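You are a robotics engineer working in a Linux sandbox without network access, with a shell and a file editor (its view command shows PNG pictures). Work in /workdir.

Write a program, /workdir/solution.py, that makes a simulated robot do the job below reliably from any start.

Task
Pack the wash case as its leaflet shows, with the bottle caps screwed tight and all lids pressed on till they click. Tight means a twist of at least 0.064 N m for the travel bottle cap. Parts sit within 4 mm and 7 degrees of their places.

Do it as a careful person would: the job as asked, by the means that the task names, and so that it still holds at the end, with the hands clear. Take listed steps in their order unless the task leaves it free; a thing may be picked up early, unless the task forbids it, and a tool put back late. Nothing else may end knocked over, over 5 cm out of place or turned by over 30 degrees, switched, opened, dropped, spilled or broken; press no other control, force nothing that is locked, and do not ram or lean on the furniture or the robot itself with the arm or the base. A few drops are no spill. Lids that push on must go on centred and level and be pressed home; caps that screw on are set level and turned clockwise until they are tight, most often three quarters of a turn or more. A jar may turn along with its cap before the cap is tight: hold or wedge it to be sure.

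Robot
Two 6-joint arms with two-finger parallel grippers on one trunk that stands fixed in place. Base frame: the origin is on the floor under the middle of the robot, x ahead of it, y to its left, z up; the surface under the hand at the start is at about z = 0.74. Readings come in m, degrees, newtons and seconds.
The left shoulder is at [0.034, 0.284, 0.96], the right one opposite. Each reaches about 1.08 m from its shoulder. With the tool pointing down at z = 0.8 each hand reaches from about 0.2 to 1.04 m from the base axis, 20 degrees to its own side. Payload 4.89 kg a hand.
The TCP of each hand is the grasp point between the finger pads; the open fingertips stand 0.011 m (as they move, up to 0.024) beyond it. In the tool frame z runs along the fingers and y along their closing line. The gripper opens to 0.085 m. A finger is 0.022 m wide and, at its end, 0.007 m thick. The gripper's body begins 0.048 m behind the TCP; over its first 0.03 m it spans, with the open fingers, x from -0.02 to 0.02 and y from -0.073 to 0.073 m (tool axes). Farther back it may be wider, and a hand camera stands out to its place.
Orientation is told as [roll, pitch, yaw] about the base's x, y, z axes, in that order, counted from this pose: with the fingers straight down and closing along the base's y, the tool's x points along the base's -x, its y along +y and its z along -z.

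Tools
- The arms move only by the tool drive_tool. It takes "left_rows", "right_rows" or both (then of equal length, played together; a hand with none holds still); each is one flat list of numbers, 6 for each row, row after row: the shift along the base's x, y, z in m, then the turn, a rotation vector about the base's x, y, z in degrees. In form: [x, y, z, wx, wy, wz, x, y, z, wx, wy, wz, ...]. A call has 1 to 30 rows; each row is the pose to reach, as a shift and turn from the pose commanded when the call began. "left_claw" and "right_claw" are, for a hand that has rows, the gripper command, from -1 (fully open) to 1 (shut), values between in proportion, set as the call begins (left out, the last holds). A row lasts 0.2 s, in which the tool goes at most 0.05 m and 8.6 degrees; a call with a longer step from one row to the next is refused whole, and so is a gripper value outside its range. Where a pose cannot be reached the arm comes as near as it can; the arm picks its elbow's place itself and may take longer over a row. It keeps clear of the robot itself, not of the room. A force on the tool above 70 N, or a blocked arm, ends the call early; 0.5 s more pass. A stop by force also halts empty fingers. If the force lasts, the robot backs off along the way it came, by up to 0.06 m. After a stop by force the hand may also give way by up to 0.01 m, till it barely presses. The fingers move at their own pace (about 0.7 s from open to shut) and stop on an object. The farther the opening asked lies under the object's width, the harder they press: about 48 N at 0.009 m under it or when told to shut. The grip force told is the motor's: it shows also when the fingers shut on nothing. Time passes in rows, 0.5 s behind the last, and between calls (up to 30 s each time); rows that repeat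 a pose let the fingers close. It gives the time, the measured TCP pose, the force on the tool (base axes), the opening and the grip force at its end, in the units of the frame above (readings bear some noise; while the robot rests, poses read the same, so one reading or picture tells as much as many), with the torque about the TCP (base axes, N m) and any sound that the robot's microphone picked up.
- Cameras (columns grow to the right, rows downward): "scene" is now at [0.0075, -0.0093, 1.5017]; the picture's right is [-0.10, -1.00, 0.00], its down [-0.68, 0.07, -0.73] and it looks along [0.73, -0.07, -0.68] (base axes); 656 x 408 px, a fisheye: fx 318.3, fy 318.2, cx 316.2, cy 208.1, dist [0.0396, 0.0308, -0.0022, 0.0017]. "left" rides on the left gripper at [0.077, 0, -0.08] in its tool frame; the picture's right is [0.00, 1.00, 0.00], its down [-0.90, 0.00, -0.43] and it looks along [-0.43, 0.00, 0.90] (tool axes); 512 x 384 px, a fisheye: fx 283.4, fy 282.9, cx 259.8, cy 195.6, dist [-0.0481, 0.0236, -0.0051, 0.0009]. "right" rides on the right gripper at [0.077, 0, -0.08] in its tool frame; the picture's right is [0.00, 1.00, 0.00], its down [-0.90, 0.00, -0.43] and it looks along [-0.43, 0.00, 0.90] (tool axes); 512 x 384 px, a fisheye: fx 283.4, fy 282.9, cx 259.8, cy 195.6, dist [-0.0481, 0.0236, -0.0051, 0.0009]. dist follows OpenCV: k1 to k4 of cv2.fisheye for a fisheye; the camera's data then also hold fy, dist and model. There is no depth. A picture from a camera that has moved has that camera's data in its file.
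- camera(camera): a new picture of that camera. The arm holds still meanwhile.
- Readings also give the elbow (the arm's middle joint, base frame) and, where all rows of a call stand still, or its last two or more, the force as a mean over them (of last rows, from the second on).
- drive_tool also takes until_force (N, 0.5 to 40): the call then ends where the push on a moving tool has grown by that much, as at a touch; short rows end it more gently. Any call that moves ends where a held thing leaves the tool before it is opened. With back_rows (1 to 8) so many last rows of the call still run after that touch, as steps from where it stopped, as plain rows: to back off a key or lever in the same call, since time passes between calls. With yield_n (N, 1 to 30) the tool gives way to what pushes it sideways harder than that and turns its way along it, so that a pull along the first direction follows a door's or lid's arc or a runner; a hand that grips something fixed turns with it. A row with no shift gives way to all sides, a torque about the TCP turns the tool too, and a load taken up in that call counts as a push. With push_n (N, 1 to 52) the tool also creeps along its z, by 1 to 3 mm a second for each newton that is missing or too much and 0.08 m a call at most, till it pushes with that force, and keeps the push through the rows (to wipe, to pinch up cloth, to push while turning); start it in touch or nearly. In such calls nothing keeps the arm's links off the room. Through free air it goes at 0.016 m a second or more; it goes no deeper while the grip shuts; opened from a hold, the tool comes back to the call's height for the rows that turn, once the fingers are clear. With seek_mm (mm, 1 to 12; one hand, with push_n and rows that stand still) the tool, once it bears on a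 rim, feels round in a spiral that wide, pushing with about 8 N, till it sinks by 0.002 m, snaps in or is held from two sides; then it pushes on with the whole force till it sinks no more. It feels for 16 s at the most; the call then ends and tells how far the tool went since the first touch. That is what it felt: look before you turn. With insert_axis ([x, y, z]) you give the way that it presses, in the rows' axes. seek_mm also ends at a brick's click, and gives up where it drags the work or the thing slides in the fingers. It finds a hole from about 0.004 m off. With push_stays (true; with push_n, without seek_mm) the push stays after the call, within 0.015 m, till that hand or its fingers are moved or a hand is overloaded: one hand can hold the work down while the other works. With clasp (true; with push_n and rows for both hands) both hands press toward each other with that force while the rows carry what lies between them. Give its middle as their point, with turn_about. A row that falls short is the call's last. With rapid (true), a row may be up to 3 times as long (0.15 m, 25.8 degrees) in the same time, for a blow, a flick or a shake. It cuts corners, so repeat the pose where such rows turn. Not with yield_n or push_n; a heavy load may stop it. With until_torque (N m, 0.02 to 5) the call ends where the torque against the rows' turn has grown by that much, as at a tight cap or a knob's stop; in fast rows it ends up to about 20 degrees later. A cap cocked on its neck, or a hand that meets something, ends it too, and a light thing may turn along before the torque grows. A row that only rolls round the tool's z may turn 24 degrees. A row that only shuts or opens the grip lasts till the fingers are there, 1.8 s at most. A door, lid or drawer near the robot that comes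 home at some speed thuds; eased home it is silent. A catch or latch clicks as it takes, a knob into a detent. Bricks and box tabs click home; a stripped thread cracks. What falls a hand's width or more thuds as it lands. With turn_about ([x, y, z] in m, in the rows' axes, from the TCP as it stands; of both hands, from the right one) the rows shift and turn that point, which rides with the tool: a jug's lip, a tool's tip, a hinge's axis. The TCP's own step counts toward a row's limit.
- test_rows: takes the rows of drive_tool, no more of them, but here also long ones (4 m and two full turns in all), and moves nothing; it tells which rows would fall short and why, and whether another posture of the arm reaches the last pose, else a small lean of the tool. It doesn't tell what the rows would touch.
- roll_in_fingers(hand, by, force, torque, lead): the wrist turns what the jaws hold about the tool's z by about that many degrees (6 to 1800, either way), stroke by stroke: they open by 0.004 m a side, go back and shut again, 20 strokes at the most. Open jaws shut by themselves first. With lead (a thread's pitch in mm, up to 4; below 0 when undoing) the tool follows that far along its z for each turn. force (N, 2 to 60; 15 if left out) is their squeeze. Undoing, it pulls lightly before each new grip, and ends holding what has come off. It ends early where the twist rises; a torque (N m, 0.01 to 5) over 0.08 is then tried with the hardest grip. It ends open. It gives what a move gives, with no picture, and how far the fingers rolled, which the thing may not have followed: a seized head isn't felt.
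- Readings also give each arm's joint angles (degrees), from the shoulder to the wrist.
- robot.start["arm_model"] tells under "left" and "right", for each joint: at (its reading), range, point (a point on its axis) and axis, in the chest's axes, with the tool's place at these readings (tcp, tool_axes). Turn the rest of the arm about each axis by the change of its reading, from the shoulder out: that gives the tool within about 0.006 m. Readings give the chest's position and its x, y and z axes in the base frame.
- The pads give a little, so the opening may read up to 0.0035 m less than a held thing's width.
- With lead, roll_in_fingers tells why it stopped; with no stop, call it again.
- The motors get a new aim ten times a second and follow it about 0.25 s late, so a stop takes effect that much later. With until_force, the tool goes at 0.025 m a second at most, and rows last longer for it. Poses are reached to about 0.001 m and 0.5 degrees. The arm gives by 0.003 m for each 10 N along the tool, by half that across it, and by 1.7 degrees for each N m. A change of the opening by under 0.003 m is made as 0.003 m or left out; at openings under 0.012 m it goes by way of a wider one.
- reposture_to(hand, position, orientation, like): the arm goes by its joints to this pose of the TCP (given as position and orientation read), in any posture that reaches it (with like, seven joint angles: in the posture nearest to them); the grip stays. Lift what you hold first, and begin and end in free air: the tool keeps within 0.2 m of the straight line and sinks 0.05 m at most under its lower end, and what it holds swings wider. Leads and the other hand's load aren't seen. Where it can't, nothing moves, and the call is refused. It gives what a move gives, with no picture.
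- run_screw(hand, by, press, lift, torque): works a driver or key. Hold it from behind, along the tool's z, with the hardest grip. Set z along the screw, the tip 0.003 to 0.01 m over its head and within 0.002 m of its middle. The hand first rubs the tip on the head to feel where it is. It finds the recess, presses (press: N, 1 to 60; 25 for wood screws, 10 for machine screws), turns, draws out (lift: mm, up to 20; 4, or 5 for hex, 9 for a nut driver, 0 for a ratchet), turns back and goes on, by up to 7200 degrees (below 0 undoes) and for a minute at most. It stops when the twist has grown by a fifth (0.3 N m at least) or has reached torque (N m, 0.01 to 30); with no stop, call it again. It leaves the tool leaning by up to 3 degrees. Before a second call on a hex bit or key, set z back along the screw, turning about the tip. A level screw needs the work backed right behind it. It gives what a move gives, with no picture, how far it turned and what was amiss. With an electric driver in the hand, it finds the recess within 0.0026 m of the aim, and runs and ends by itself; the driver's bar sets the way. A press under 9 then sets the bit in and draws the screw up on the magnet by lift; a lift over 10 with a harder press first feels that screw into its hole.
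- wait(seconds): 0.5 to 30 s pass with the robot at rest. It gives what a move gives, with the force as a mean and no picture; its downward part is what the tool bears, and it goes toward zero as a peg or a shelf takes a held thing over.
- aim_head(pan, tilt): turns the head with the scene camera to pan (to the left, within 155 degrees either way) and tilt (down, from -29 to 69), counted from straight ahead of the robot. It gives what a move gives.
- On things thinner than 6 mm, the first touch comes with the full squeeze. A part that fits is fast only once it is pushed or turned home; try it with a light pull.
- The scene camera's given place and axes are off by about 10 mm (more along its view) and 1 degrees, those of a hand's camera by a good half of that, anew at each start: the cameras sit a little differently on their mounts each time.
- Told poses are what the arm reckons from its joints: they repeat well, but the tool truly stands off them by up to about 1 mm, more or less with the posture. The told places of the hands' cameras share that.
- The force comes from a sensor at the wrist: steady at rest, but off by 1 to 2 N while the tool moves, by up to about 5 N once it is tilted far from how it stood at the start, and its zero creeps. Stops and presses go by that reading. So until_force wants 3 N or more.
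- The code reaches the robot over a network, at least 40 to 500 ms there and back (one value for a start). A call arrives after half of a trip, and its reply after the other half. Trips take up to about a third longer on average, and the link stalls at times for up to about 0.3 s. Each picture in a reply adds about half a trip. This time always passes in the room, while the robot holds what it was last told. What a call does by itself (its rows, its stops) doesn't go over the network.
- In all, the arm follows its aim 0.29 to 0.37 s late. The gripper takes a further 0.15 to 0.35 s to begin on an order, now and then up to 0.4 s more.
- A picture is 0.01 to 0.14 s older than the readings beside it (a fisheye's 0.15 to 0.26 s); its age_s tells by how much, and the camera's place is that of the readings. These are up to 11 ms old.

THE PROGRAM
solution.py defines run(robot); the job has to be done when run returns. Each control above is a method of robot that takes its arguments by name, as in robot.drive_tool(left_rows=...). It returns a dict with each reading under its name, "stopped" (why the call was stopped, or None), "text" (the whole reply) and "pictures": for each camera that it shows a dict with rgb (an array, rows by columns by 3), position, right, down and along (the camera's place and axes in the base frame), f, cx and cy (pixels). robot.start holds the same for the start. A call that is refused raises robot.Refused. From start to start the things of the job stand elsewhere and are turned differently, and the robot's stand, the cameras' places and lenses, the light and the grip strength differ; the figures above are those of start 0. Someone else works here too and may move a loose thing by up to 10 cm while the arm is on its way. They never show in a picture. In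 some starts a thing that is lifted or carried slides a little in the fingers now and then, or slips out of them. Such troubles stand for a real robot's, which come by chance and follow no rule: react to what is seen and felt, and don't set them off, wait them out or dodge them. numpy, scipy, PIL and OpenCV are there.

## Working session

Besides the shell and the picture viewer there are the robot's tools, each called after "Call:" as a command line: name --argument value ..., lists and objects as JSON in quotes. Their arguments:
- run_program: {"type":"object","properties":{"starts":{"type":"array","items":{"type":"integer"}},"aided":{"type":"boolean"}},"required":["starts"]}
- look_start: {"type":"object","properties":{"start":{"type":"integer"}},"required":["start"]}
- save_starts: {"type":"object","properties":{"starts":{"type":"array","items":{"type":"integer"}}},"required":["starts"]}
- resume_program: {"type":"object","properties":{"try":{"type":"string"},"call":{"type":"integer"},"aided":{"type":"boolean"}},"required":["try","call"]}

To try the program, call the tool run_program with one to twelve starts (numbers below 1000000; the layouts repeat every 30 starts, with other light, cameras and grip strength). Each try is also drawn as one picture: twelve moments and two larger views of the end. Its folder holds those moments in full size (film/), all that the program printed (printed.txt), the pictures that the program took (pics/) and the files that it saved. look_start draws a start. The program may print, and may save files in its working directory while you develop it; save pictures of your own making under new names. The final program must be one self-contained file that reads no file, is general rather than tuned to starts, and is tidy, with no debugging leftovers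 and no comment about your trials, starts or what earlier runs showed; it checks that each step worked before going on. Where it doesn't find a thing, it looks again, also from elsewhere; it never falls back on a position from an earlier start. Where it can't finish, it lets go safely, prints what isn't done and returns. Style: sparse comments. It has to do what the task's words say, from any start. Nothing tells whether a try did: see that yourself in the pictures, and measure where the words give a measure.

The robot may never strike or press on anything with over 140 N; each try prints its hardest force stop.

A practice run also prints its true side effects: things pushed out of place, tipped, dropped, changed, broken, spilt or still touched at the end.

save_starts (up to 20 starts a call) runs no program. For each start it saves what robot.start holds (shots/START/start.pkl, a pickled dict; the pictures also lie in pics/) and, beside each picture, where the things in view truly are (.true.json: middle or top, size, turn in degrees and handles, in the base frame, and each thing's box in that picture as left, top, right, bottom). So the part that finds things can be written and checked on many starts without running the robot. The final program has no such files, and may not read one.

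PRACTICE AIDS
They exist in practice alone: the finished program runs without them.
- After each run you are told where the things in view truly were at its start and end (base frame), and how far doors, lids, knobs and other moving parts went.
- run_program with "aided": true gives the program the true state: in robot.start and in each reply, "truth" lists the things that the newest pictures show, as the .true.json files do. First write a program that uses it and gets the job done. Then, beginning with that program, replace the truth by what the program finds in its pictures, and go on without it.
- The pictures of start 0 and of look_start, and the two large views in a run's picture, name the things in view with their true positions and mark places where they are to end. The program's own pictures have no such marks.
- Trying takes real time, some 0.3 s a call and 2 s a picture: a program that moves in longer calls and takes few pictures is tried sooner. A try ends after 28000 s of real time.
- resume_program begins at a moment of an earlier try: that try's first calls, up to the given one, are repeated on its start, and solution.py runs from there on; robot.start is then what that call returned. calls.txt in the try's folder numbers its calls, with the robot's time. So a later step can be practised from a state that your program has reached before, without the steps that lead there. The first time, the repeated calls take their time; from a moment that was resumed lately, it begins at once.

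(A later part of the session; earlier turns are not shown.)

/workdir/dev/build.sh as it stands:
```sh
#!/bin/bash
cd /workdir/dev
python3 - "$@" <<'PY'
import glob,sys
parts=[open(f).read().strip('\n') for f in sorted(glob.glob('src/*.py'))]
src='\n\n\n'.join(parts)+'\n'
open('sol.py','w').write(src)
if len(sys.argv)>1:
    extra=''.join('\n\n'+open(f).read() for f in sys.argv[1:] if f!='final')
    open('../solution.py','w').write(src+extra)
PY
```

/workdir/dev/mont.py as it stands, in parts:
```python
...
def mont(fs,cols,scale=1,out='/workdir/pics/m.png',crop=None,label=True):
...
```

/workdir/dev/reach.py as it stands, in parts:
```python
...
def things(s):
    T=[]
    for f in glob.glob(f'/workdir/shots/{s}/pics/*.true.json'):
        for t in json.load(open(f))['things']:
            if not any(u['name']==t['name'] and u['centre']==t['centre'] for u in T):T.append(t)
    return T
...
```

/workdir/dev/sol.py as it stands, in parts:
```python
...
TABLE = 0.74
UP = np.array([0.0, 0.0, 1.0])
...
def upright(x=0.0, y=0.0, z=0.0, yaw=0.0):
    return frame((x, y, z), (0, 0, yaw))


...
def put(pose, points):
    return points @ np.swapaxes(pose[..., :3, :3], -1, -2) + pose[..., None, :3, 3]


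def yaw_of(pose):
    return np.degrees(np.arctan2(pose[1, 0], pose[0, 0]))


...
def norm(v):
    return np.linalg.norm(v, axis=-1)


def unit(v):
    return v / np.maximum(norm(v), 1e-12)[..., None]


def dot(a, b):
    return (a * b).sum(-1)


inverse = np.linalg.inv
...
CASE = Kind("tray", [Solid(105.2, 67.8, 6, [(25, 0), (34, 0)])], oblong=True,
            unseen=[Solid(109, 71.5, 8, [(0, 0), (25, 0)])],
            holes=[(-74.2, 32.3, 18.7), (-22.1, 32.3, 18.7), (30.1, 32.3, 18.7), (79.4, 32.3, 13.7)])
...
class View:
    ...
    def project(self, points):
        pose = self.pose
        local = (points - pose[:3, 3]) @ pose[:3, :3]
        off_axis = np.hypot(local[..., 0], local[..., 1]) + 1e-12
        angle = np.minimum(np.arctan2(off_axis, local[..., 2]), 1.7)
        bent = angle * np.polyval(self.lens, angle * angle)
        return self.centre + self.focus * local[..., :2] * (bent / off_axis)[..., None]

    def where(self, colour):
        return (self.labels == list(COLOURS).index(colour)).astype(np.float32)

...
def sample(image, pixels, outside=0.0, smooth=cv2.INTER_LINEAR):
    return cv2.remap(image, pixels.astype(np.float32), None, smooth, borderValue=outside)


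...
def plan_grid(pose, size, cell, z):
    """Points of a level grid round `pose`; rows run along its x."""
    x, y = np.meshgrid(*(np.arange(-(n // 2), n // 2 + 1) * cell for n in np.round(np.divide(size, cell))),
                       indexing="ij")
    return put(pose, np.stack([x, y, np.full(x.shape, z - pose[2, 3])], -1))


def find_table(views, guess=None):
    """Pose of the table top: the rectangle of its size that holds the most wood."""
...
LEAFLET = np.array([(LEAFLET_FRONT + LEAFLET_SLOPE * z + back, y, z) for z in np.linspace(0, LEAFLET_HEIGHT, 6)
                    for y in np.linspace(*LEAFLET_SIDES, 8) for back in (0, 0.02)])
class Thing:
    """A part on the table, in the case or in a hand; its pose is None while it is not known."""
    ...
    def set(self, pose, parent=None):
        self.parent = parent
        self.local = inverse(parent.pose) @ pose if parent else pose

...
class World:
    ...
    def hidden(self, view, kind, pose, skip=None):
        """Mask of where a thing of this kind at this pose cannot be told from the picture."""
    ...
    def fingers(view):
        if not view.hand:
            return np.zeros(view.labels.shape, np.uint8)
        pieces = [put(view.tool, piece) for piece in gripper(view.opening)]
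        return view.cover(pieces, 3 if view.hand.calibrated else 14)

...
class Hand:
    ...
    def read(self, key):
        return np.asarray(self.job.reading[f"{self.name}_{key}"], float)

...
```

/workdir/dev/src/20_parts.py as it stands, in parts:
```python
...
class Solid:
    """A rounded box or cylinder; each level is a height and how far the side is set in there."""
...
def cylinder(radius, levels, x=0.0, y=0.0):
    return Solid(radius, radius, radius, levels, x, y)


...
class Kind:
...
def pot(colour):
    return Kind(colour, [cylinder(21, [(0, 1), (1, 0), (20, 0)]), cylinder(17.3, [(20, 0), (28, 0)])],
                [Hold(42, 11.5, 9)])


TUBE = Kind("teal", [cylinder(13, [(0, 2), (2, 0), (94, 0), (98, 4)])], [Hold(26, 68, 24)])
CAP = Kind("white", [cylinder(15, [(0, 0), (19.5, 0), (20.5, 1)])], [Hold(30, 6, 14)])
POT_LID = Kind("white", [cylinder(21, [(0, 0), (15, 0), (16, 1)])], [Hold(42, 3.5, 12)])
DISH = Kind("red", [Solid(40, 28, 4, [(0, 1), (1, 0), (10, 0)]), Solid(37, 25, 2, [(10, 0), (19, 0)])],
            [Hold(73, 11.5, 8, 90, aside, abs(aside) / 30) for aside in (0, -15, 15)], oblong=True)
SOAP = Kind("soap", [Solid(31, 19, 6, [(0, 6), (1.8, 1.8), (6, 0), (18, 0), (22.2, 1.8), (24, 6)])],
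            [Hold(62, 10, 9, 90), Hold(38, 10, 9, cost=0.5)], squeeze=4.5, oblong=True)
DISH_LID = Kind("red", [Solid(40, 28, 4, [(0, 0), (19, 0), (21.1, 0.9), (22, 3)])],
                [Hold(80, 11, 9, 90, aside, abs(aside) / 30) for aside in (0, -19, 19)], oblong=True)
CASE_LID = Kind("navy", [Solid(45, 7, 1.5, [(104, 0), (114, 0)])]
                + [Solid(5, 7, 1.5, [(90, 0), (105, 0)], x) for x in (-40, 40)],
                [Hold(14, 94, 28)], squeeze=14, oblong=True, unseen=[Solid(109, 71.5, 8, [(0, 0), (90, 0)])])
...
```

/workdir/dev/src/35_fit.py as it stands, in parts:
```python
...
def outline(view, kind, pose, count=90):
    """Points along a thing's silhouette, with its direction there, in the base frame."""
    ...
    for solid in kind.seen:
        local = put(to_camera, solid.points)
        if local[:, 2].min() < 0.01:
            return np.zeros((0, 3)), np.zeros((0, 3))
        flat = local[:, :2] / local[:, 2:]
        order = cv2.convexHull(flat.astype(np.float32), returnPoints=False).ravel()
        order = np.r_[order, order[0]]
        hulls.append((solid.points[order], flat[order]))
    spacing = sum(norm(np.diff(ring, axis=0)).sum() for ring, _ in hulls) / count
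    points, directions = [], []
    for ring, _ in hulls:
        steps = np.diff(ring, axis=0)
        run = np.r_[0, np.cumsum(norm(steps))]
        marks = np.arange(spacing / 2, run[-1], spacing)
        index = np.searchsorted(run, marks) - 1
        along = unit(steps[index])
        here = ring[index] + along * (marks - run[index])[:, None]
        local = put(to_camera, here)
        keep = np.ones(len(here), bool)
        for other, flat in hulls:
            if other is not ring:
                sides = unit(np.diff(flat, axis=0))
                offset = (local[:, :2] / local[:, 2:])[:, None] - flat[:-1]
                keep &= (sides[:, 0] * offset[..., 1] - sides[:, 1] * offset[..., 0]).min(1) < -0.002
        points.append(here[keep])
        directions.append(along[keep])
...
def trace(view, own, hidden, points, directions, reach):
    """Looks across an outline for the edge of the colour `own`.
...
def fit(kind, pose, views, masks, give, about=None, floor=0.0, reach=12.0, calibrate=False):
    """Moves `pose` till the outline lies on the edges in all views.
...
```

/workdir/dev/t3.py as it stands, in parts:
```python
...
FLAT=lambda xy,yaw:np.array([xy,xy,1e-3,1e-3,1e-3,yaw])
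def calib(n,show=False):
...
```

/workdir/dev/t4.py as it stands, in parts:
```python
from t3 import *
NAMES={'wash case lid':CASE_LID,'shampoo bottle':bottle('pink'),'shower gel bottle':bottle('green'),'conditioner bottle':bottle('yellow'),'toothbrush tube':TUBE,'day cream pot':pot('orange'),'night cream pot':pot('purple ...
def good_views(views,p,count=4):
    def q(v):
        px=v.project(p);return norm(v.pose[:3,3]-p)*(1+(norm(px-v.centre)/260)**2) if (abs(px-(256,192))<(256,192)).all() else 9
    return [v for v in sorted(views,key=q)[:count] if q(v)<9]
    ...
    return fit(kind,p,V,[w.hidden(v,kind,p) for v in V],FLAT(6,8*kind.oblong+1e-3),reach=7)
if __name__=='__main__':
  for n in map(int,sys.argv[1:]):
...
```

View /workdir/pics/m.png

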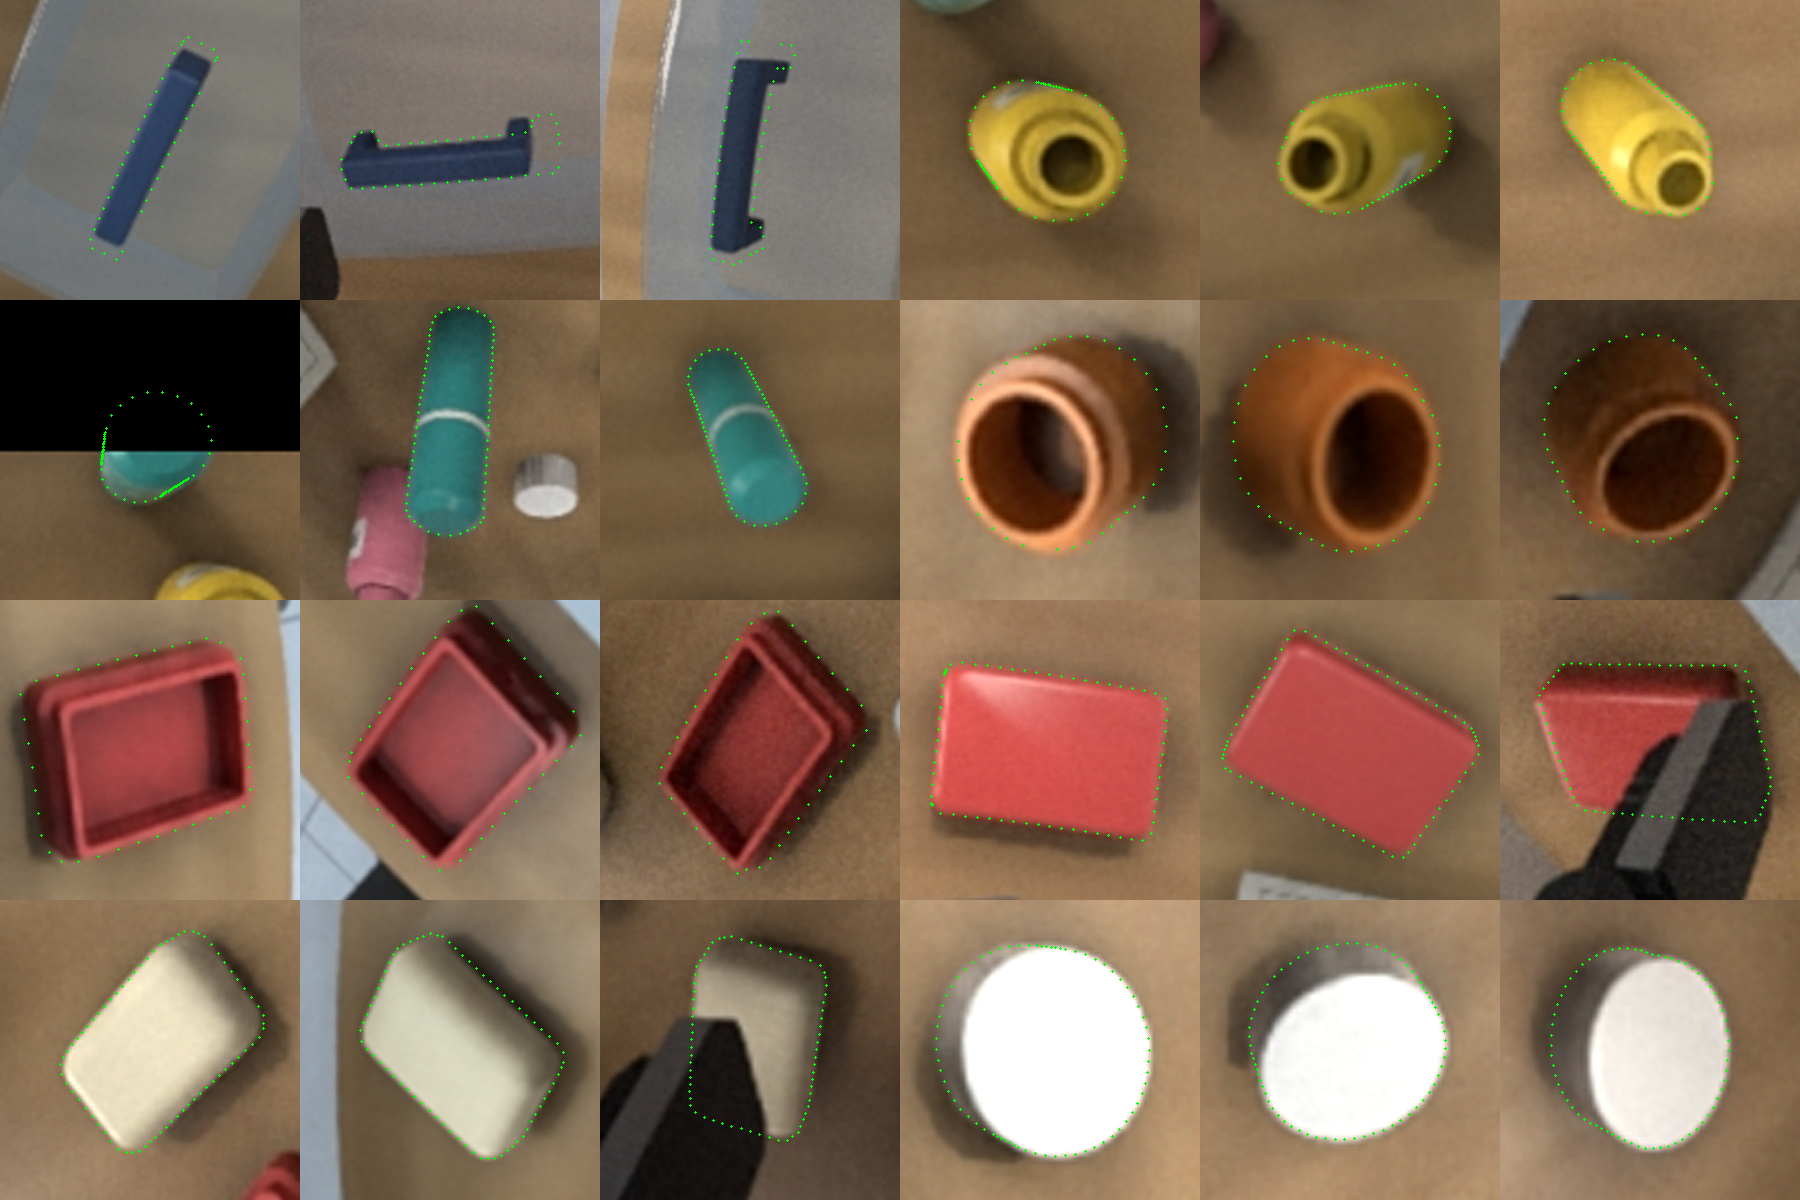

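```bash
cd /workdir/dev; python3 - <<'E'
p='src/35_fit.py';s=open(p).read()
a=s.index("    spacing = sum(");b=s.index("        local = put(to_camera, here)")
s=s[:a]+'''    spacing = sum(norm(np.diff(flat, axis=0)).sum() for _, flat in hulls) / count
    points, directions = [], []
    for ring, seen in hulls:
        run = np.r_[0, np.cumsum(norm(np.diff(seen, axis=0)))]
        marks = np.arange(spacing / 2, run[-1], spacing)
        here = np.stack([np.interp(marks, run, axis) for axis in ring.T], -1)
        along = unit(np.diff(ring, axis=0)[np.searchsorted(run, marks) - 1])
'''+s[b:]
open(p,'w').write(s)
E
./build.sh; cat > t6.py <<'E'
from t4 import *
from scipy.optimize import least_squares
def fil(z,r,up=1):return [(z-r,0),(z-.293*r,.293*r),(z,r)] if up>0 else [(z,r),(z+.293*r,.293*r),(z+r,0)]
SH={
'wash case lid':('navy',[39,6,104,114,34,5],lambda p:[Solid(p[0],p[1],1,[(p[2],0),(p[3],0)])]+[Solid(p[5],p[1],1,[(90,0),(105,0)],x) for x in(-p[4],p[4])]),
'conditioner bottle':('yellow',[18,64,70,5,10.5,83,1],lambda p:[cylinder(p[0],[(0,p[6]),(p[6],0),(p[1],0),(p[2],p[3])]),cylinder(p[4],[(70,0),(p[5],0)])]),
'shower gel bottle':('green',[18,64,70,5,10.5,83,1],lambda p:[cylinder(p[0],[(0,p[6]),(p[6],0),(p[1],0),(p[2],p[3])]),cylinder(p[4],[(70,0),(p[5],0)])]),
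'toothbrush tube':('teal',[13,98,4,2],lambda p:[cylinder(p[0],fil(0,p[3],-1)+fil(p[1],p[2]))]),
'night cream pot':('purple',[21,20,17.3,28,1],lambda p:[cylinder(p[0],[(0,p[4]),(p[4],0),(p[1],0)]),cylinder(p[2],[(20,0),(p[3],0)])]),
'day cream pot':('orange',[21,20,17.3,28,1],lambda p:[cylinder(p[0],[(0,p[4]),(p[4],0),(p[1],0)]),cylinder(p[2],[(20,0),(p[3],0)])]),
'travel soap dish':('red',[40,28,4,10,37,25,2,19,1],lambda p:[Solid(p[0],p[1],p[2],[(0,p[8]),(p[8],0),(p[3],0)]),Solid(p[4],p[5],p[6],[(10,0),(p[7],0)])]),
'soap dish lid':('red',[40,28,4,22,3,.5],lambda p:[Solid(p[0],p[1],p[2],[(0,p[5]),(p[5],0)]+fil(p[3],p[4]))]),
'guest soap':('soap',[31,19,6,24,6],lambda p:[Solid(p[0],p[1],p[2],fil(0,p[4],-1)+fil(p[3],p[4]))]),
'cream pot lid':('white',[21,16,1],lambda p:[cylinder(p[0],[(0,0),(p[1]-p[2],0),(p[1],p[2])])]),
'travel bottle cap':('white',[15,20.5,1],lambda p:[cylinder(p[0],[(0,0),(p[1]-p[2],0),(p[1],p[2])])]),
}
def sd(v,solids,pose,e):
    out=[]
    for s in solids:
        P=put(pose,s.points);L=put(inverse(v.pose),P);o=cv2.convexHull((L[:,:2]/L[:,2:]).astype(np.float32),returnPoints=False).ravel()
        R=P[np.r_[o,o[0]]];R=np.linspace(R[:-1],R[1:],4,endpoint=False).transpose(1,0,2).reshape(-1,3);q=v.project(R);t=np.roll(q,-1,0)-q
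        u=np.clip(dot(e[:,None]-q,t)/(dot(t,t)+1e-9),0,1);r=e[:,None]-q-u[...,None]*t;D=norm(r);i=D.argmin(1);j=np.arange(len(e))
        out.append(D[j,i]*np.sign(dot(r[j,i],t[i][:,::-1]*(1,-1))))
    return np.min(out,0)
if __name__=='__main__':
  D=[calib(n) for n in (0,1,2,3,4,5,6,7,8,9,10,14)]
  for name,(col,p0,mk) in SH.items():
    p=np.array(p0,float)
    for it in range(2):
        k=Kind(col,mk(p));obs=[]
        for d,hands,views,truth,w in D:
            W=World([])
            for t in truth:
                x=Thing(t['name'],NAMES.get(t['name'],CASE));x.set(upright(*t['centre'][:2],TABLE,t['yaw']));W.things.append(x)
            for x in W.things:
                if x.name!=name:continue
                for v in good_views(views,x.pose[:3,3]+UP*.02,3):
                    if norm(v.pose[:3,3]-x.pose[:3,3])>.42:continue
                    m=W.hidden(v,k,x.pose,x);f=fit(k,x.pose,[v],[m],FLAT(3,2),reach=5)
                    if f.shown<45 or f.share<.5:continue
                    own=v.where(col)+(col=='white')*.6*v.where('soap')
                    e=trace(v,own,m,*outline(v,k,f.pose),3)[2];obs.append((v,f.pose,e[np.isfinite(e[:,0])]))
        A=np.zeros((len(p),len(p)));b=np.zeros(len(p));rs=[]
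        for v,pose,e in obs:
            r=sd(v,mk(p),pose,e);J=np.array([(sd(v,mk(p+.2*d),pose,e)-sd(v,mk(p-.2*d),pose,e))/.4 for d in np.eye(len(p))]).T
            K=np.array([(sd(v,mk(p),pose@u,e)-r)/.2 for u in(upright(.0002),upright(0,.0002),upright(yaw=.2))]).T
            wt=1/np.sqrt(1+(r/.7)**2);J*=wt[:,None];K*=wt[:,None];rs+=list(r);r=r*wt
            Pj=np.eye(len(r))-K@np.linalg.solve(K.T@K+np.eye(3)*.5,K.T);A+=J.T@Pj@J;b+=J.T@Pj@r
        p=p-np.linalg.solve(A+np.eye(len(p))*8,b+(p-p0)*8)
    print(name,len(obs),p.round(1),'+-',np.sqrt(np.diag(inverse(A+np.eye(len(p))*8))).round(1),np.median(np.abs(rs)).round(2),np.median(rs).round(2))
E
python3 t6.py
```

```text
wash case lid 22 [ 39.1   6.4 105.3 114.   34.7   4.7] +- [0.1 0.  0.2 0.2 0.1 0.1] 0.17 0.05
conditioner bottle 20 [18.  63.8 70.   5.  10.6 83.1  1.1] +- [0.  0.3 0.3 0.3 0.2 0.3 0.3] 0.18 0.02
shower gel bottle 17 [17.9 63.7 70.   5.  10.6 83.   1.2] +- [0.1 0.3 0.3 0.3 0.1 0.3 0.3] 0.18 -0.01
toothbrush tube 20 [12.6 97.7  4.1  2.1] +- [0.  0.2 0.3 0.3] 0.19 -0.09
night cream pot 16 [21.  20.7 17.4 27.5  0.9] +- [0.1 0.3 0.2 0.3 0.3] 0.24 -0.0
day cream pot 16 [21.1 20.4 17.3 27.9  0.7] +- [0.1 0.3 0.2 0.3 0.3] 0.36 0.06
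travel soap dish 19 [39.9 27.9  4.7 10.2 36.8 24.9  2.  18.1  1.4] +- [0.1 0.1 0.3 0.3 0.2 0.2 0.3 0.2 0.3] 0.45 -0.21
soap dish lid 16 [39.9 27.8  4.7 21.2  3.6  1.1] +- [0.1 0.1 0.3 0.3 0.3 0.3] 0.33 -0.15
guest soap 28 [30.8 19.   7.3 23.7  6.4] +- [0.1 0.1 0.2 0.2 0.2] 0.14 -0.02
cream pot lid 48 [21.  16.4  0.6] +- [0.  0.2 0.3] 0.13 0.04
travel bottle cap 76 [15.1 20.4  1. ] +- [0.  0.2 0.2] 0.12 0.02
```

```bash
cd /workdir/dev; python3 - <<'E'
p='src/20_parts.py';s=open(p).read()
s=s.replace("cylinder(21, [(0, 1), (1, 0), (20, 0)]), cylinder(17.3, [(20, 0), (28, 0)])","cylinder(21, [(0, 1), (1, 0), (20.5, 0)]), cylinder(17.3, [(20, 0), (27.8, 0)])")
s=s.replace("cylinder(13, [(0, 2), (2, 0), (94, 0), (98, 4)])","cylinder(12.6, [(0, 2), (2, 0), (94, 0), (96.8, 1.2), (98, 4)])")
s=s.replace("[(0, 0), (15, 0), (16, 1)]","[(0, 0), (15.6, 0), (16.3, 0.7)]")
s=s.replace("Solid(40, 28, 4, [(0, 1), (1, 0), (10, 0)]), Solid(37, 25, 2, [(10, 0), (19, 0)])","Solid(40, 28, 5, [(0, 1.4), (1.4, 0), (10, 0)]), Solid(36.8, 24.8, 2, [(10, 0), (18.5, 0)])")
s=s.replace("Solid(31, 19, 6, [(0, 6), (1.8, 1.8), (6, 0), (18, 0), (22.2, 1.8), (24, 6)])","Solid(31, 19, 7.5, [(0, 7), (2, 2), (7, 0), (17, 0), (22, 2), (24, 7)])")
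s=s.replace("Solid(40, 28, 4, [(0, 0), (19, 0), (21.1, 0.9), (22, 3)])","Solid(39.9, 27.9, 5, [(0, 0.5), (0.5, 0), (17.6, 0), (20.4, 1.2), (21.6, 4)])")
s=s.replace("Solid(45, 7, 1.5, [(104, 0), (114, 0)])","Solid(39.1, 6.4, 1, [(105.3, 0), (114, 0)])").replace("Solid(5, 7, 1.5, [(90, 0), (105, 0)], x) for x in (-40, 40)","Solid(4.5, 6.4, 1, [(90, 0), (106, 0)], x) for x in (-34.6, 34.6)")
open(p,'w').write(s)
E
./build.sh; cat > t7.py <<'E'
from t4 import *
ims=[]
for n in (1,14):
    d,hands,views,truth,w=calib(n);w.table=find_table(views,w.table)
    for v in (views[1],views[6],views[7]):
        im=np.uint8(np.clip(bgr(v)*1.3,0,255))
        for t in truth:
            if t['name']=='travel bottle cap':
                q=v.project(np.array(t['centre']));cv2.circle(im,tuple(int(x) for x in q),16,(0,0,255),1)
        for x,y in v.project(put(w.table,LEAFLET)):cv2.circle(im,(int(x),int(y)),2,(255,0,255),-1)
        e=np.array([(x,y,0) for x in np.linspace(-.3,.3,13) for y in np.linspace(-.525,.525,22) if abs(x)>.29 or abs(y)>.52])
        for x,y in v.project(put(w.table,e)):cv2.circle(im,(int(x),int(y)),2,(0,255,0),-1)
        ims.append(im)
mont(ims,3)
E
python3 t7.py
```

```text
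(no output)
```

View /workdir/pics/m.png

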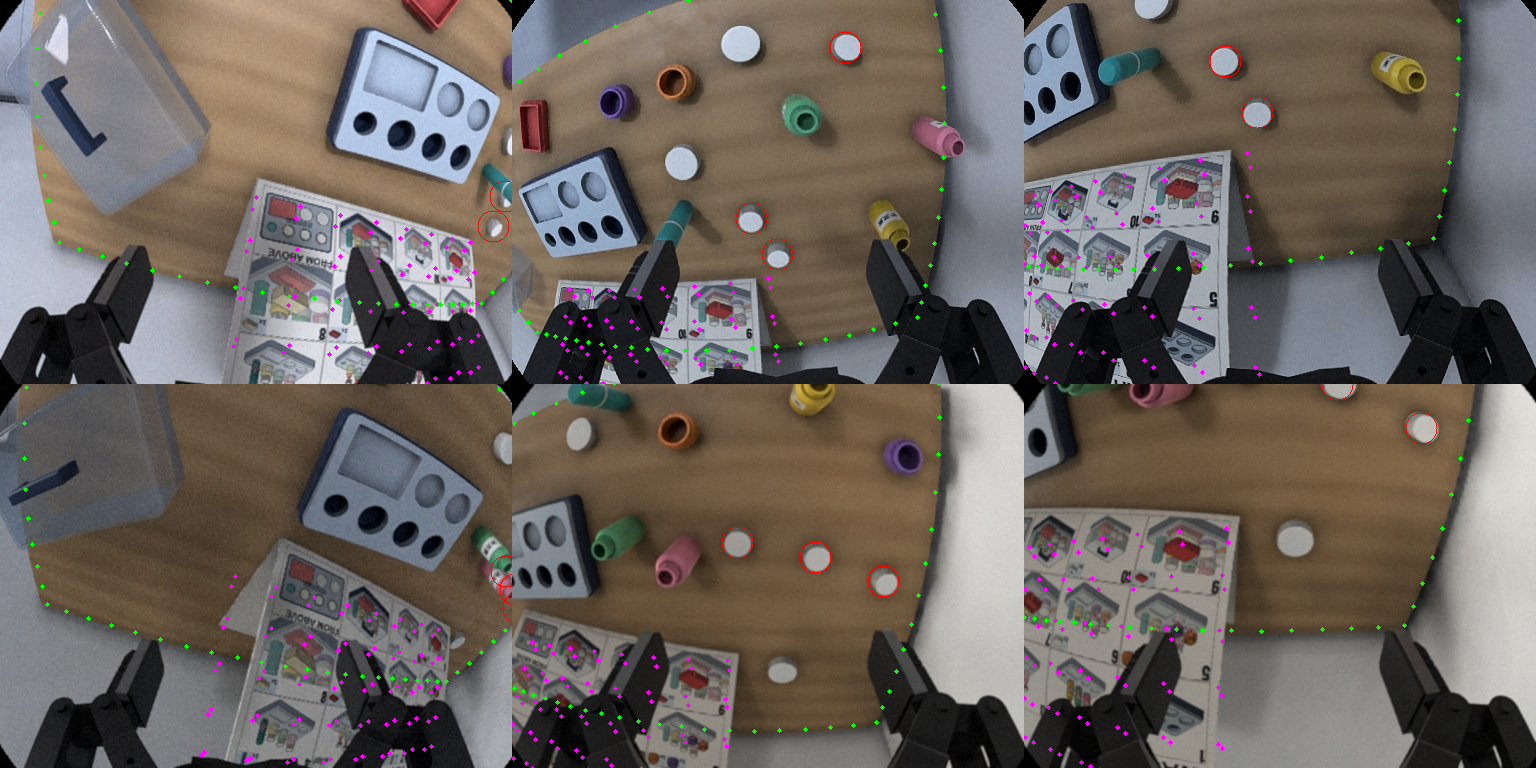

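```bash
cd /workdir/dev; cat > t8.py <<'E'
from t4 import *
ims=[]
for n in (0,1,2,3,4,5,6,7,8,9,10,14):
    d,hands,views,truth,w=calib(n);w.table=find_table(views,w.table)
    g=plan_grid(w.table@upright(.15),(.4,.7),.002,TABLE)[::-1,::-1]
    acc=0;cnt=1e-6
    for v in views:
        if v.tag=='calib':continue
        px=v.project(g);ok=sample(1-w.fingers(v).astype(np.float32),px)*(1/norm(g-v.pose[:3,3]))**6
        acc=acc+sample(v.rgb,px)*ok[...,None];cnt=cnt+ok
    im=np.uint8(np.clip(acc/cnt[...,None]*1.3,0,255))[...,::-1].copy()
    for x in (.05,.1,.15):cv2.line(im,(0,int(100-(x-.15)/.002)),(350,int(100-(x-.15)/.002)),(0,255,0),1)
    for y in (-.2,0,.2):cv2.line(im,(int(175-y/.002),0),(int(175-y/.002),200),(0,255,0),1)
    cv2.putText(im,str(n),(4,16),0,.6,(0,255,255),2);ims.append(im)
    print(n,w.table[:2,3],round(yaw_of(w.table),1),d['table'][:2,3])
mont(ims,4)
E
python3 t8.py; grep -il leaflet ../shots/1/pics/*.json ../start0/pics/*.json | head
```

```text
0 [0.874 0.008] 0.0 [ 0.846 -0.014]
1 [0.876 0.008] 0.2 [ 0.858 -0.002]
2 [0.876 0.108] 0.0 [0.862 0.108]
3 [0.876 0.008] -0.0 [0.87  0.002]
4 [0.874 0.008] 0.1 [ 0.848 -0.002]
5 [0.874 0.012] -0.3 [0.868 0.002]
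6 [0.876 0.01 ] 0.0 [ 0.868 -0.01 ]
7 [0.876 0.004] -0.0 [ 0.866 -0.018]
8 [0.874 0.01 ] -0.0 [ 0.862 -0.004]
9 [0.874 0.006] -0.0 [ 0.858 -0.008]
10 [0.926 0.058] 0.0 [0.914 0.06 ]
14 [0.974 0.108] 0.3 [0.96  0.118]
```

View /workdir/pics/m.png

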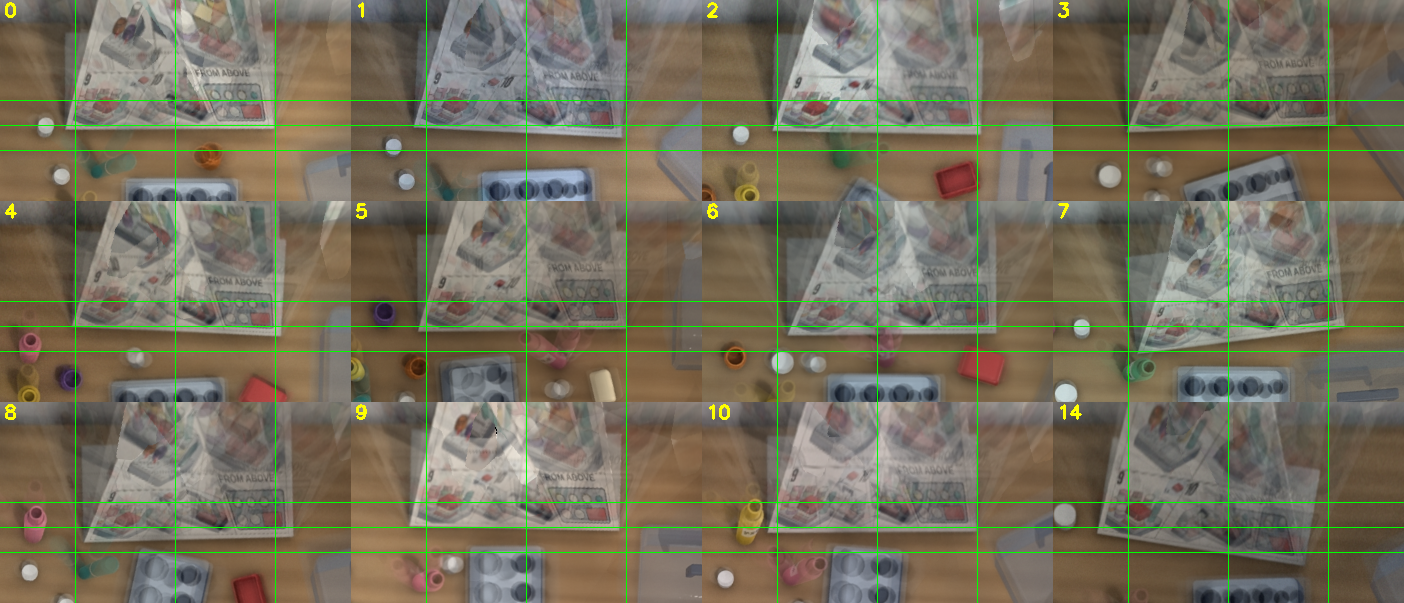

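```bash
cd /workdir/dev; grep -n "push_n" e*.py lib*.py | cut -c1-260; for r in 005 006 007 008 009 010; do echo == $r; grep -c . ../runs/${r}_start0/printed.txt; done; grep -l "until_torque" ../runs/*/calls.txt
```

```text
e10.py:5:        b.move(h,hold=4,push_n=F);b.show(h,'push %d'%F);T()
e11.py:18:        b.move(h,hold=4,push_n=F);b.show(h,'push %d'%F);T('wash case lid')
e12.py:22:    try:b.move(h,hold=6,push_n=30,insert_axis=[0,0,-1]);b.show(h)
e3.py:16:    b.move(h,hold=3,push_n=12,seek_mm=4);b.show(h,'seek');b.extra()
e4.py:8:        b.move(h,R=Rot.from_euler('z',-30,degrees=True).as_matrix()@b.R[h],push_n=5,w=6);b.show(h,'turn');T()
e5.py:10:        b.move(h,hold=4,push_n=F);b.show(h,'push');T()
e5.py:12:            b.move(h,R=Rz(-60)@b.R[h],push_n=F,w=8,until_torque=.2);b.show(h,'turn');T()
e6.py:10:        b.move(h,hold=4,push_n=F);b.show(h,'push');T()
e6.py:12:            b.move(h,R=Rz(-60)@b.R[h],push_n=F,w=8,until_torque=.2);b.show(h,'turn');T()
e7.py:12:    b.move(h,hold=4,push_n=15);b.show(h,'push');T()
e7.py:14:        b.move(h,R=Rz(-30)@b.R[h],push_n=15,w=8,until_torque=.2);b.show(h,'turn');T()
e8.py:10:        b.move(h,hold=4,push_n=15);b.show(h,'push');T()
e8.py:12:            b.move(h,R=Rz(-30)@b.R[h],push_n=15,w=8);b.show(h,'turn');T()
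e9.py:16:        b.move(h,hold=4,push_n=F);b.show(h,'push %d'%F);T('night','pot lid')
== 005
29
== 006
42
== 007
32
== 008
81
== 009
66
== 010
17
```

```bash
cd /workdir/dev; cat e8.py; cut -c1-170 ../runs/009_start0/printed.txt | head -48;  cut -c1-170 ../runs/010_start0/printed.txt; cut -c1-200 ../runs/015_start0/printed.txt | tail -12
```

```text
def Rz(a): return Rot.from_euler('z',a,degrees=True).as_matrix()
def run(robot):
    b=B(robot);h='left'
    T=lambda:b.truth('cap','conditioner','wash case',cam=h,near=(.81,-.03))
    for k in range(2):
        b.grip(h,.040);b.show(h,'open');T()
        b.sync(h);z=b.p[h][2]
        b.move(h,[.8175,-.036,z],pose(-20));b.sync(h);b.move(h,[.8175,-.036,z],pose(140),hold=2);b.show(h);T()
        b.grip(h,.022);b.show(h,'grip')
        b.move(h,hold=4,push_n=15);b.show(h,'push');T()
        for i in range(10):
            b.move(h,R=Rz(-30)@b.R[h],push_n=15,w=8);b.show(h,'turn');T()
    b.pic(h,'a0')
    b.grip(h,.040);b.show(h,'open');T()
      wash case [0.788, -0.004, 0.757] -94.0 0 [0.74, 0.774]
      conditioner bottle [0.818, -0.036, 0.789] -41.0 0 [0.748, 0.831]
 t 77.5 left [0.8189, -0.035, 0.8446] [-0.1, -0.3, 119.7] F [0.0, -0.3, 0.0] T [0.02, 0.01, -0.03] w 0.0437 0.1 []
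grip t 79.6 left [0.8189, -0.0351, 0.8445] [-0.1, -0.3, 119.6] F [0.1, -0.5, -0.1] T [0.05, 0.01, -0.02] w 0.0221 0.0 []
push t 81.2 left [0.8185, -0.0349, 0.8415] [-0.1, 0.0, 119.6] F [-2.4, -1.0, 8.3] T [0.02, 0.04, -0.01] w 0.0221 0.6 []
      wash case [0.788, -0.004, 0.757] -94.0 0 [0.74, 0.774]
      conditioner bottle [0.819, -0.036, 0.79] -41.0 0 [0.748, 0.831]
turn t 84.4 left [0.8186, -0.0359, 0.8412] [-0.3, -0.3, 59.8] F [-2.6, -2.2, 10.5] T [-0.08, 0.04, 0.06] w 0.0221 1.0 []
      wash case [0.791, -0.001, 0.757] -94.0 0 [0.74, 0.774]
      conditioner bottle [0.821, -0.032, 0.79] -64.0 0 [0.748, 0.831]
turn t 86.8 left [0.819, -0.0345, 0.8416] [-0.1, -0.4, -0.3] F [-1.8, 1.5, 9.5] T [0.1, -0.06, 0.03] w 0.0221 1.3 []
      wash case [0.796, -0.001, 0.757] -95.0 0 [0.74, 0.774]
      conditioner bottle [0.826, -0.034, 0.79] -86.0 0 [0.748, 0.831]
turn t 89.2 left [0.8204, -0.0344, 0.8414] [0.3, -0.3, -60.0] F [2.0, 2.4, 10.6] T [0.04, -0.07, 0.06] w 0.0224 2.4 []
      wash case [0.797, -0.005, 0.757] -97.0 0 [0.74, 0.774]
      conditioner bottle [0.826, -0.04, 0.789] -113.0 0 [0.748, 0.831]
turn t 91.6 left [0.8203, -0.0353, 0.8415] [0.3, -0.4, -120.3] F [2.9, -0.3, 9.1] T [-0.08, 0.01, 0.03] w 0.0221 2.0 []
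      wash case [0.791, -0.008, 0.757] -101.0 0 [0.74, 0.774]
      conditioner bottle [0.817, -0.044, 0.79] -146.0 0 [0.748, 0.831]
open t 94.6 left [0.8203, -0.0354, 0.8418] [0.4, -0.4, -120.3] F [0.3, -0.3, -0.4] T [0.04, 0.03, -0.03] w 0.042 0.2 []
      wash case [0.791, -0.008, 0.757] -101.0 0 [0.74, 0.774]
      conditioner bottle [0.817, -0.043, 0.789] -146.0 0 [0.748, 0.831]
 t 102.6 left [0.8172, -0.0344, 0.8409] [-0.6, 0.2, 119.8] F [0.3, -0.4, 0.4] T [0.03, 0.03, 0.01] w 0.042 0.0 []
grip t 104.7 left [0.8167, -0.0347, 0.8421] [-0.4, 0.2, 119.7] F [-0.7, -1.6, 2.7] T [0.05, 0.13, -0.03] w 0.0221 1.0 []
push t 106.4 left [0.817, -0.0351, 0.8413] [-0.5, 0.7, 119.6] F [-5.4, -0.2, 20.1] T [-0.13, 0.23, -0.06] w 0.0224 3.1 []
      wash case [0.794, -0.006, 0.757] -100.0 0 [0.74, 0.774]
      conditioner bottle [0.821, -0.042, 0.79] -145.0 0 [0.748, 0.831]
turn t 110.5 left [0.82, -0.0355, 0.8417] [-1.3, 0.3, 60.3] F [3.5, -2.6, 21.1] T [-0.07, -0.07, 0.1] w 0.0204 5.0 []
      wash case [0.794, -0.006, 0.757] -100.0 0 [0.74, 0.774]
      conditioner bottle [0.819, -0.041, 0.79] 167.0 1 [0.748, 0.832]
turn t 113.3 left [0.819, -0.0369, 0.8417] [-0.8, -0.1, 0.3] F [1.3, -5.6, 19.5] T [-0.14, -0.01, 0.19] w 0.0204 5.8 []
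      wash case [0.791, -0.001, 0.757] -104.0 0 [0.74, 0.774]
      conditioner bottle [0.814, -0.037, 0.79] 108.0 1 [0.748, 0.831]
turn t 115.7 left [0.8172, -0.0364, 0.8415] [-0.2, -0.1, -59.7] F [-4.4, -4.3, 20.8] T [-0.01, 0.29, 0.18] w 0.0204 5.4 []
      wash case [0.793, 0.006, 0.757] -107.0 0 [0.74, 0.774]
      conditioner bottle [0.815, -0.031, 0.789] 49.0 0 [0.748, 0.831]
turn t 118.2 left [0.8176, -0.0349, 0.8415] [-0.2, 0.4, -119.6] F [-4.7, -0.3, 20.6] T [0.09, 0.02, 0.19] w 0.0204 6.0 []
      wash case [0.801, 0.01, 0.757] -111.0 0 [0.74, 0.774]
      conditioner bottle [0.821, -0.029, 0.789] -10.0 0 [0.748, 0.831]
open t 121.5 left [0.8175, -0.0349, 0.8418] [-0.2, 0.3, -119.6] F [0.5, -0.1, 0.2] T [0.0, 0.06, -0.01] w 0.0423 0.2 []
      wash case [0.801, 0.01, 0.757] -111.0 0 [0.74, 0.774]
      conditioner bottle [0.821, -0.029, 0.789] -10.0 0 [0.748, 0.831]
 t 129.6 left [0.8193, -0.0344, 0.8351] [-0.4, -0.2, 119.6] F [-0.1, -0.2, 0.6] T [0.02, -0.04, -0.02] w 0.0423 0.1 []
grip t 131.8 left [0.8204, -0.0345, 0.8416] [-0.6, 0.0, 119.6] F [1.5, 0.8, 11.2] T [0.07, 0.0, -0.05] w 0.0207 5.8 []
push t 133.5 left [0.8207, -0.0344, 0.8414] [-0.5, 0.1, 119.6] F [-0.8, 1.3, 20.1] T [0.08, 0.14, -0.04] w 0.0207 6.1 []
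      wash case [0.801, 0.009, 0.757] -111.0 0 [0.74, 0.774]
      conditioner bottle [0.819, -0.03, 0.789] -5.0 0 [0.748, 0.831]
turn t 136.4 left [0.8185, -0.0356, 0.8416] [-0.2, 0.1, 76.0] F [0.4, -0.8, 0.7] T [0.1, 0.0, -0.01] w 0.0207 5.1 ['stopped in row 7 (left hand): the torque grew by the a
      conditioner bottle [0.818, -0.036, 0.789] -27.0 0 [0.748, 0.831]
      travel bottle cap [0.817, -0.036, 0.841] -37.0 0 [0.831, 0.851]
0.6 0 t 61.2 left [0.8161, -0.0363, 0.8462] [-0.1, 0.1, -89.5] F [-0.7, -1.0, 0.3] T [0.14, -0.09, 0.0] w 0.0297 23.5 ["stopped in row 8 (left hand): the force on the too
      conditioner bottle [0.817, -0.036, 0.79] -27.0 0 [0.748, 0.831]
      travel bottle cap [0.817, -0.036, 0.833] -37.0 0 [0.823, 0.843]
push t 63.1 left [0.8165, -0.0366, 0.8458] [0.0, 0.1, -89.5] F [-2.0, -0.2, 15.0] T [0.17, 0.04, 0.0] w 0.0297 24.6 []
      conditioner bottle [0.817, -0.036, 0.789] -27.0 0 [0.748, 0.831]
      travel bottle cap [0.817, -0.036, 0.832] -37.0 0 [0.822, 0.842]
turn t 64.7 left [0.8175, -0.0364, 0.8453] [-0.1, 0.1, -119.2] F [-0.9, -0.5, 14.5] T [0.0, 0.06, 0.02] w 0.0297 23.9 []
      conditioner bottle [0.818, -0.036, 0.789] -27.0 1 [0.747, 0.831]
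      travel bottle cap [0.818, -0.036, 0.832] -67.0 1 [0.822, 0.842]
turn t 66.3 left [0.8175, -0.0367, 0.845] [-0.1, 0.4, -149.1] F [-1.7, 0.1, 15.5] T [0.03, 0.03, 0.01] w 0.0297 24.8 []
      conditioner bottle [0.818, -0.036, 0.789] -28.0 0 [0.748, 0.831]
      travel bottle cap [0.819, -0.036, 0.832] -97.0 0 [0.822, 0.842]
turn t 67.8 left [0.8175, -0.0363, 0.8446] [0.0, 0.4, -179.1] F [-0.9, -0.7, 14.7] T [0.02, -0.05, 0.0] w 0.0297 23.6 []
      conditioner bottle [0.818, -0.036, 0.789] -28.0 0 [0.748, 0.831]
      travel bottle cap [0.819, -0.036, 0.832] -127.0 0 [0.821, 0.842]
press t 95.2 [-0.3 -0.4  2. ] [ 0.19 -0.   -0.13] [-0.5, 0.4, 3.9] None
press t 96.0 [-0.3 -0.4  4. ] [ 0.19 -0.1  -0.13] [-1.6, 1.0, 8.3] None
press t 96.9 [-0.3 -0.4  6. ] [ 0.19 -0.1  -0.13] [-1.9, 1.4, 12.5] None
press t 97.8 [-0.3 -0.4  7.9] [ 0.19 -0.2  -0.13] [-2.9, 2.5, 17.0] None
press t 98.6 [-0.4 -0.4  9.9] [ 0.19 -0.2  -0.13] [-3.8, 2.9, 21.4] None
press t 99.5 [-0.4 -0.4 11.9] [ 0.19 -0.3  -0.13] [-4.9, 3.7, 25.8] None
press t 100.3 [-0.4 -0.4 13.9] [ 0.19 -0.3  -0.13] [-5.5, 4.5, 29.9] None
up t 101.2 [-0.3 -0.4 -0.4] [ 0.19  0.1  -0.13] [0.3, 0.0, -0.7] None
 t 103.4 left [0.5997, 0.0495, 0.766] [0.2, -20.0, -0.2] F [-0.4, -0.2, 0.2] T [0.02, -0.03, 0.05] w 0.0 34.0 ['stopped in row 8 (left hand): the force on the tool changed ']
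 t 105.5 left [0.5997, 0.0495, 0.7659] [0.0, -20.3, -0.1] F [-6.0, 1.6, 30.4] T [0.06, 0.2, 0.05] w 0.0 34.3 []
 t 106.7 left [0.6, 0.051, 0.836] [0.2, -20.0, -0.2] F [0.6, -0.4, -0.4] T [0.03, 0.1, 0.06] w 0.0 34.3 []
[0. 1. 0.] [0.5  0.05 0.89]
```

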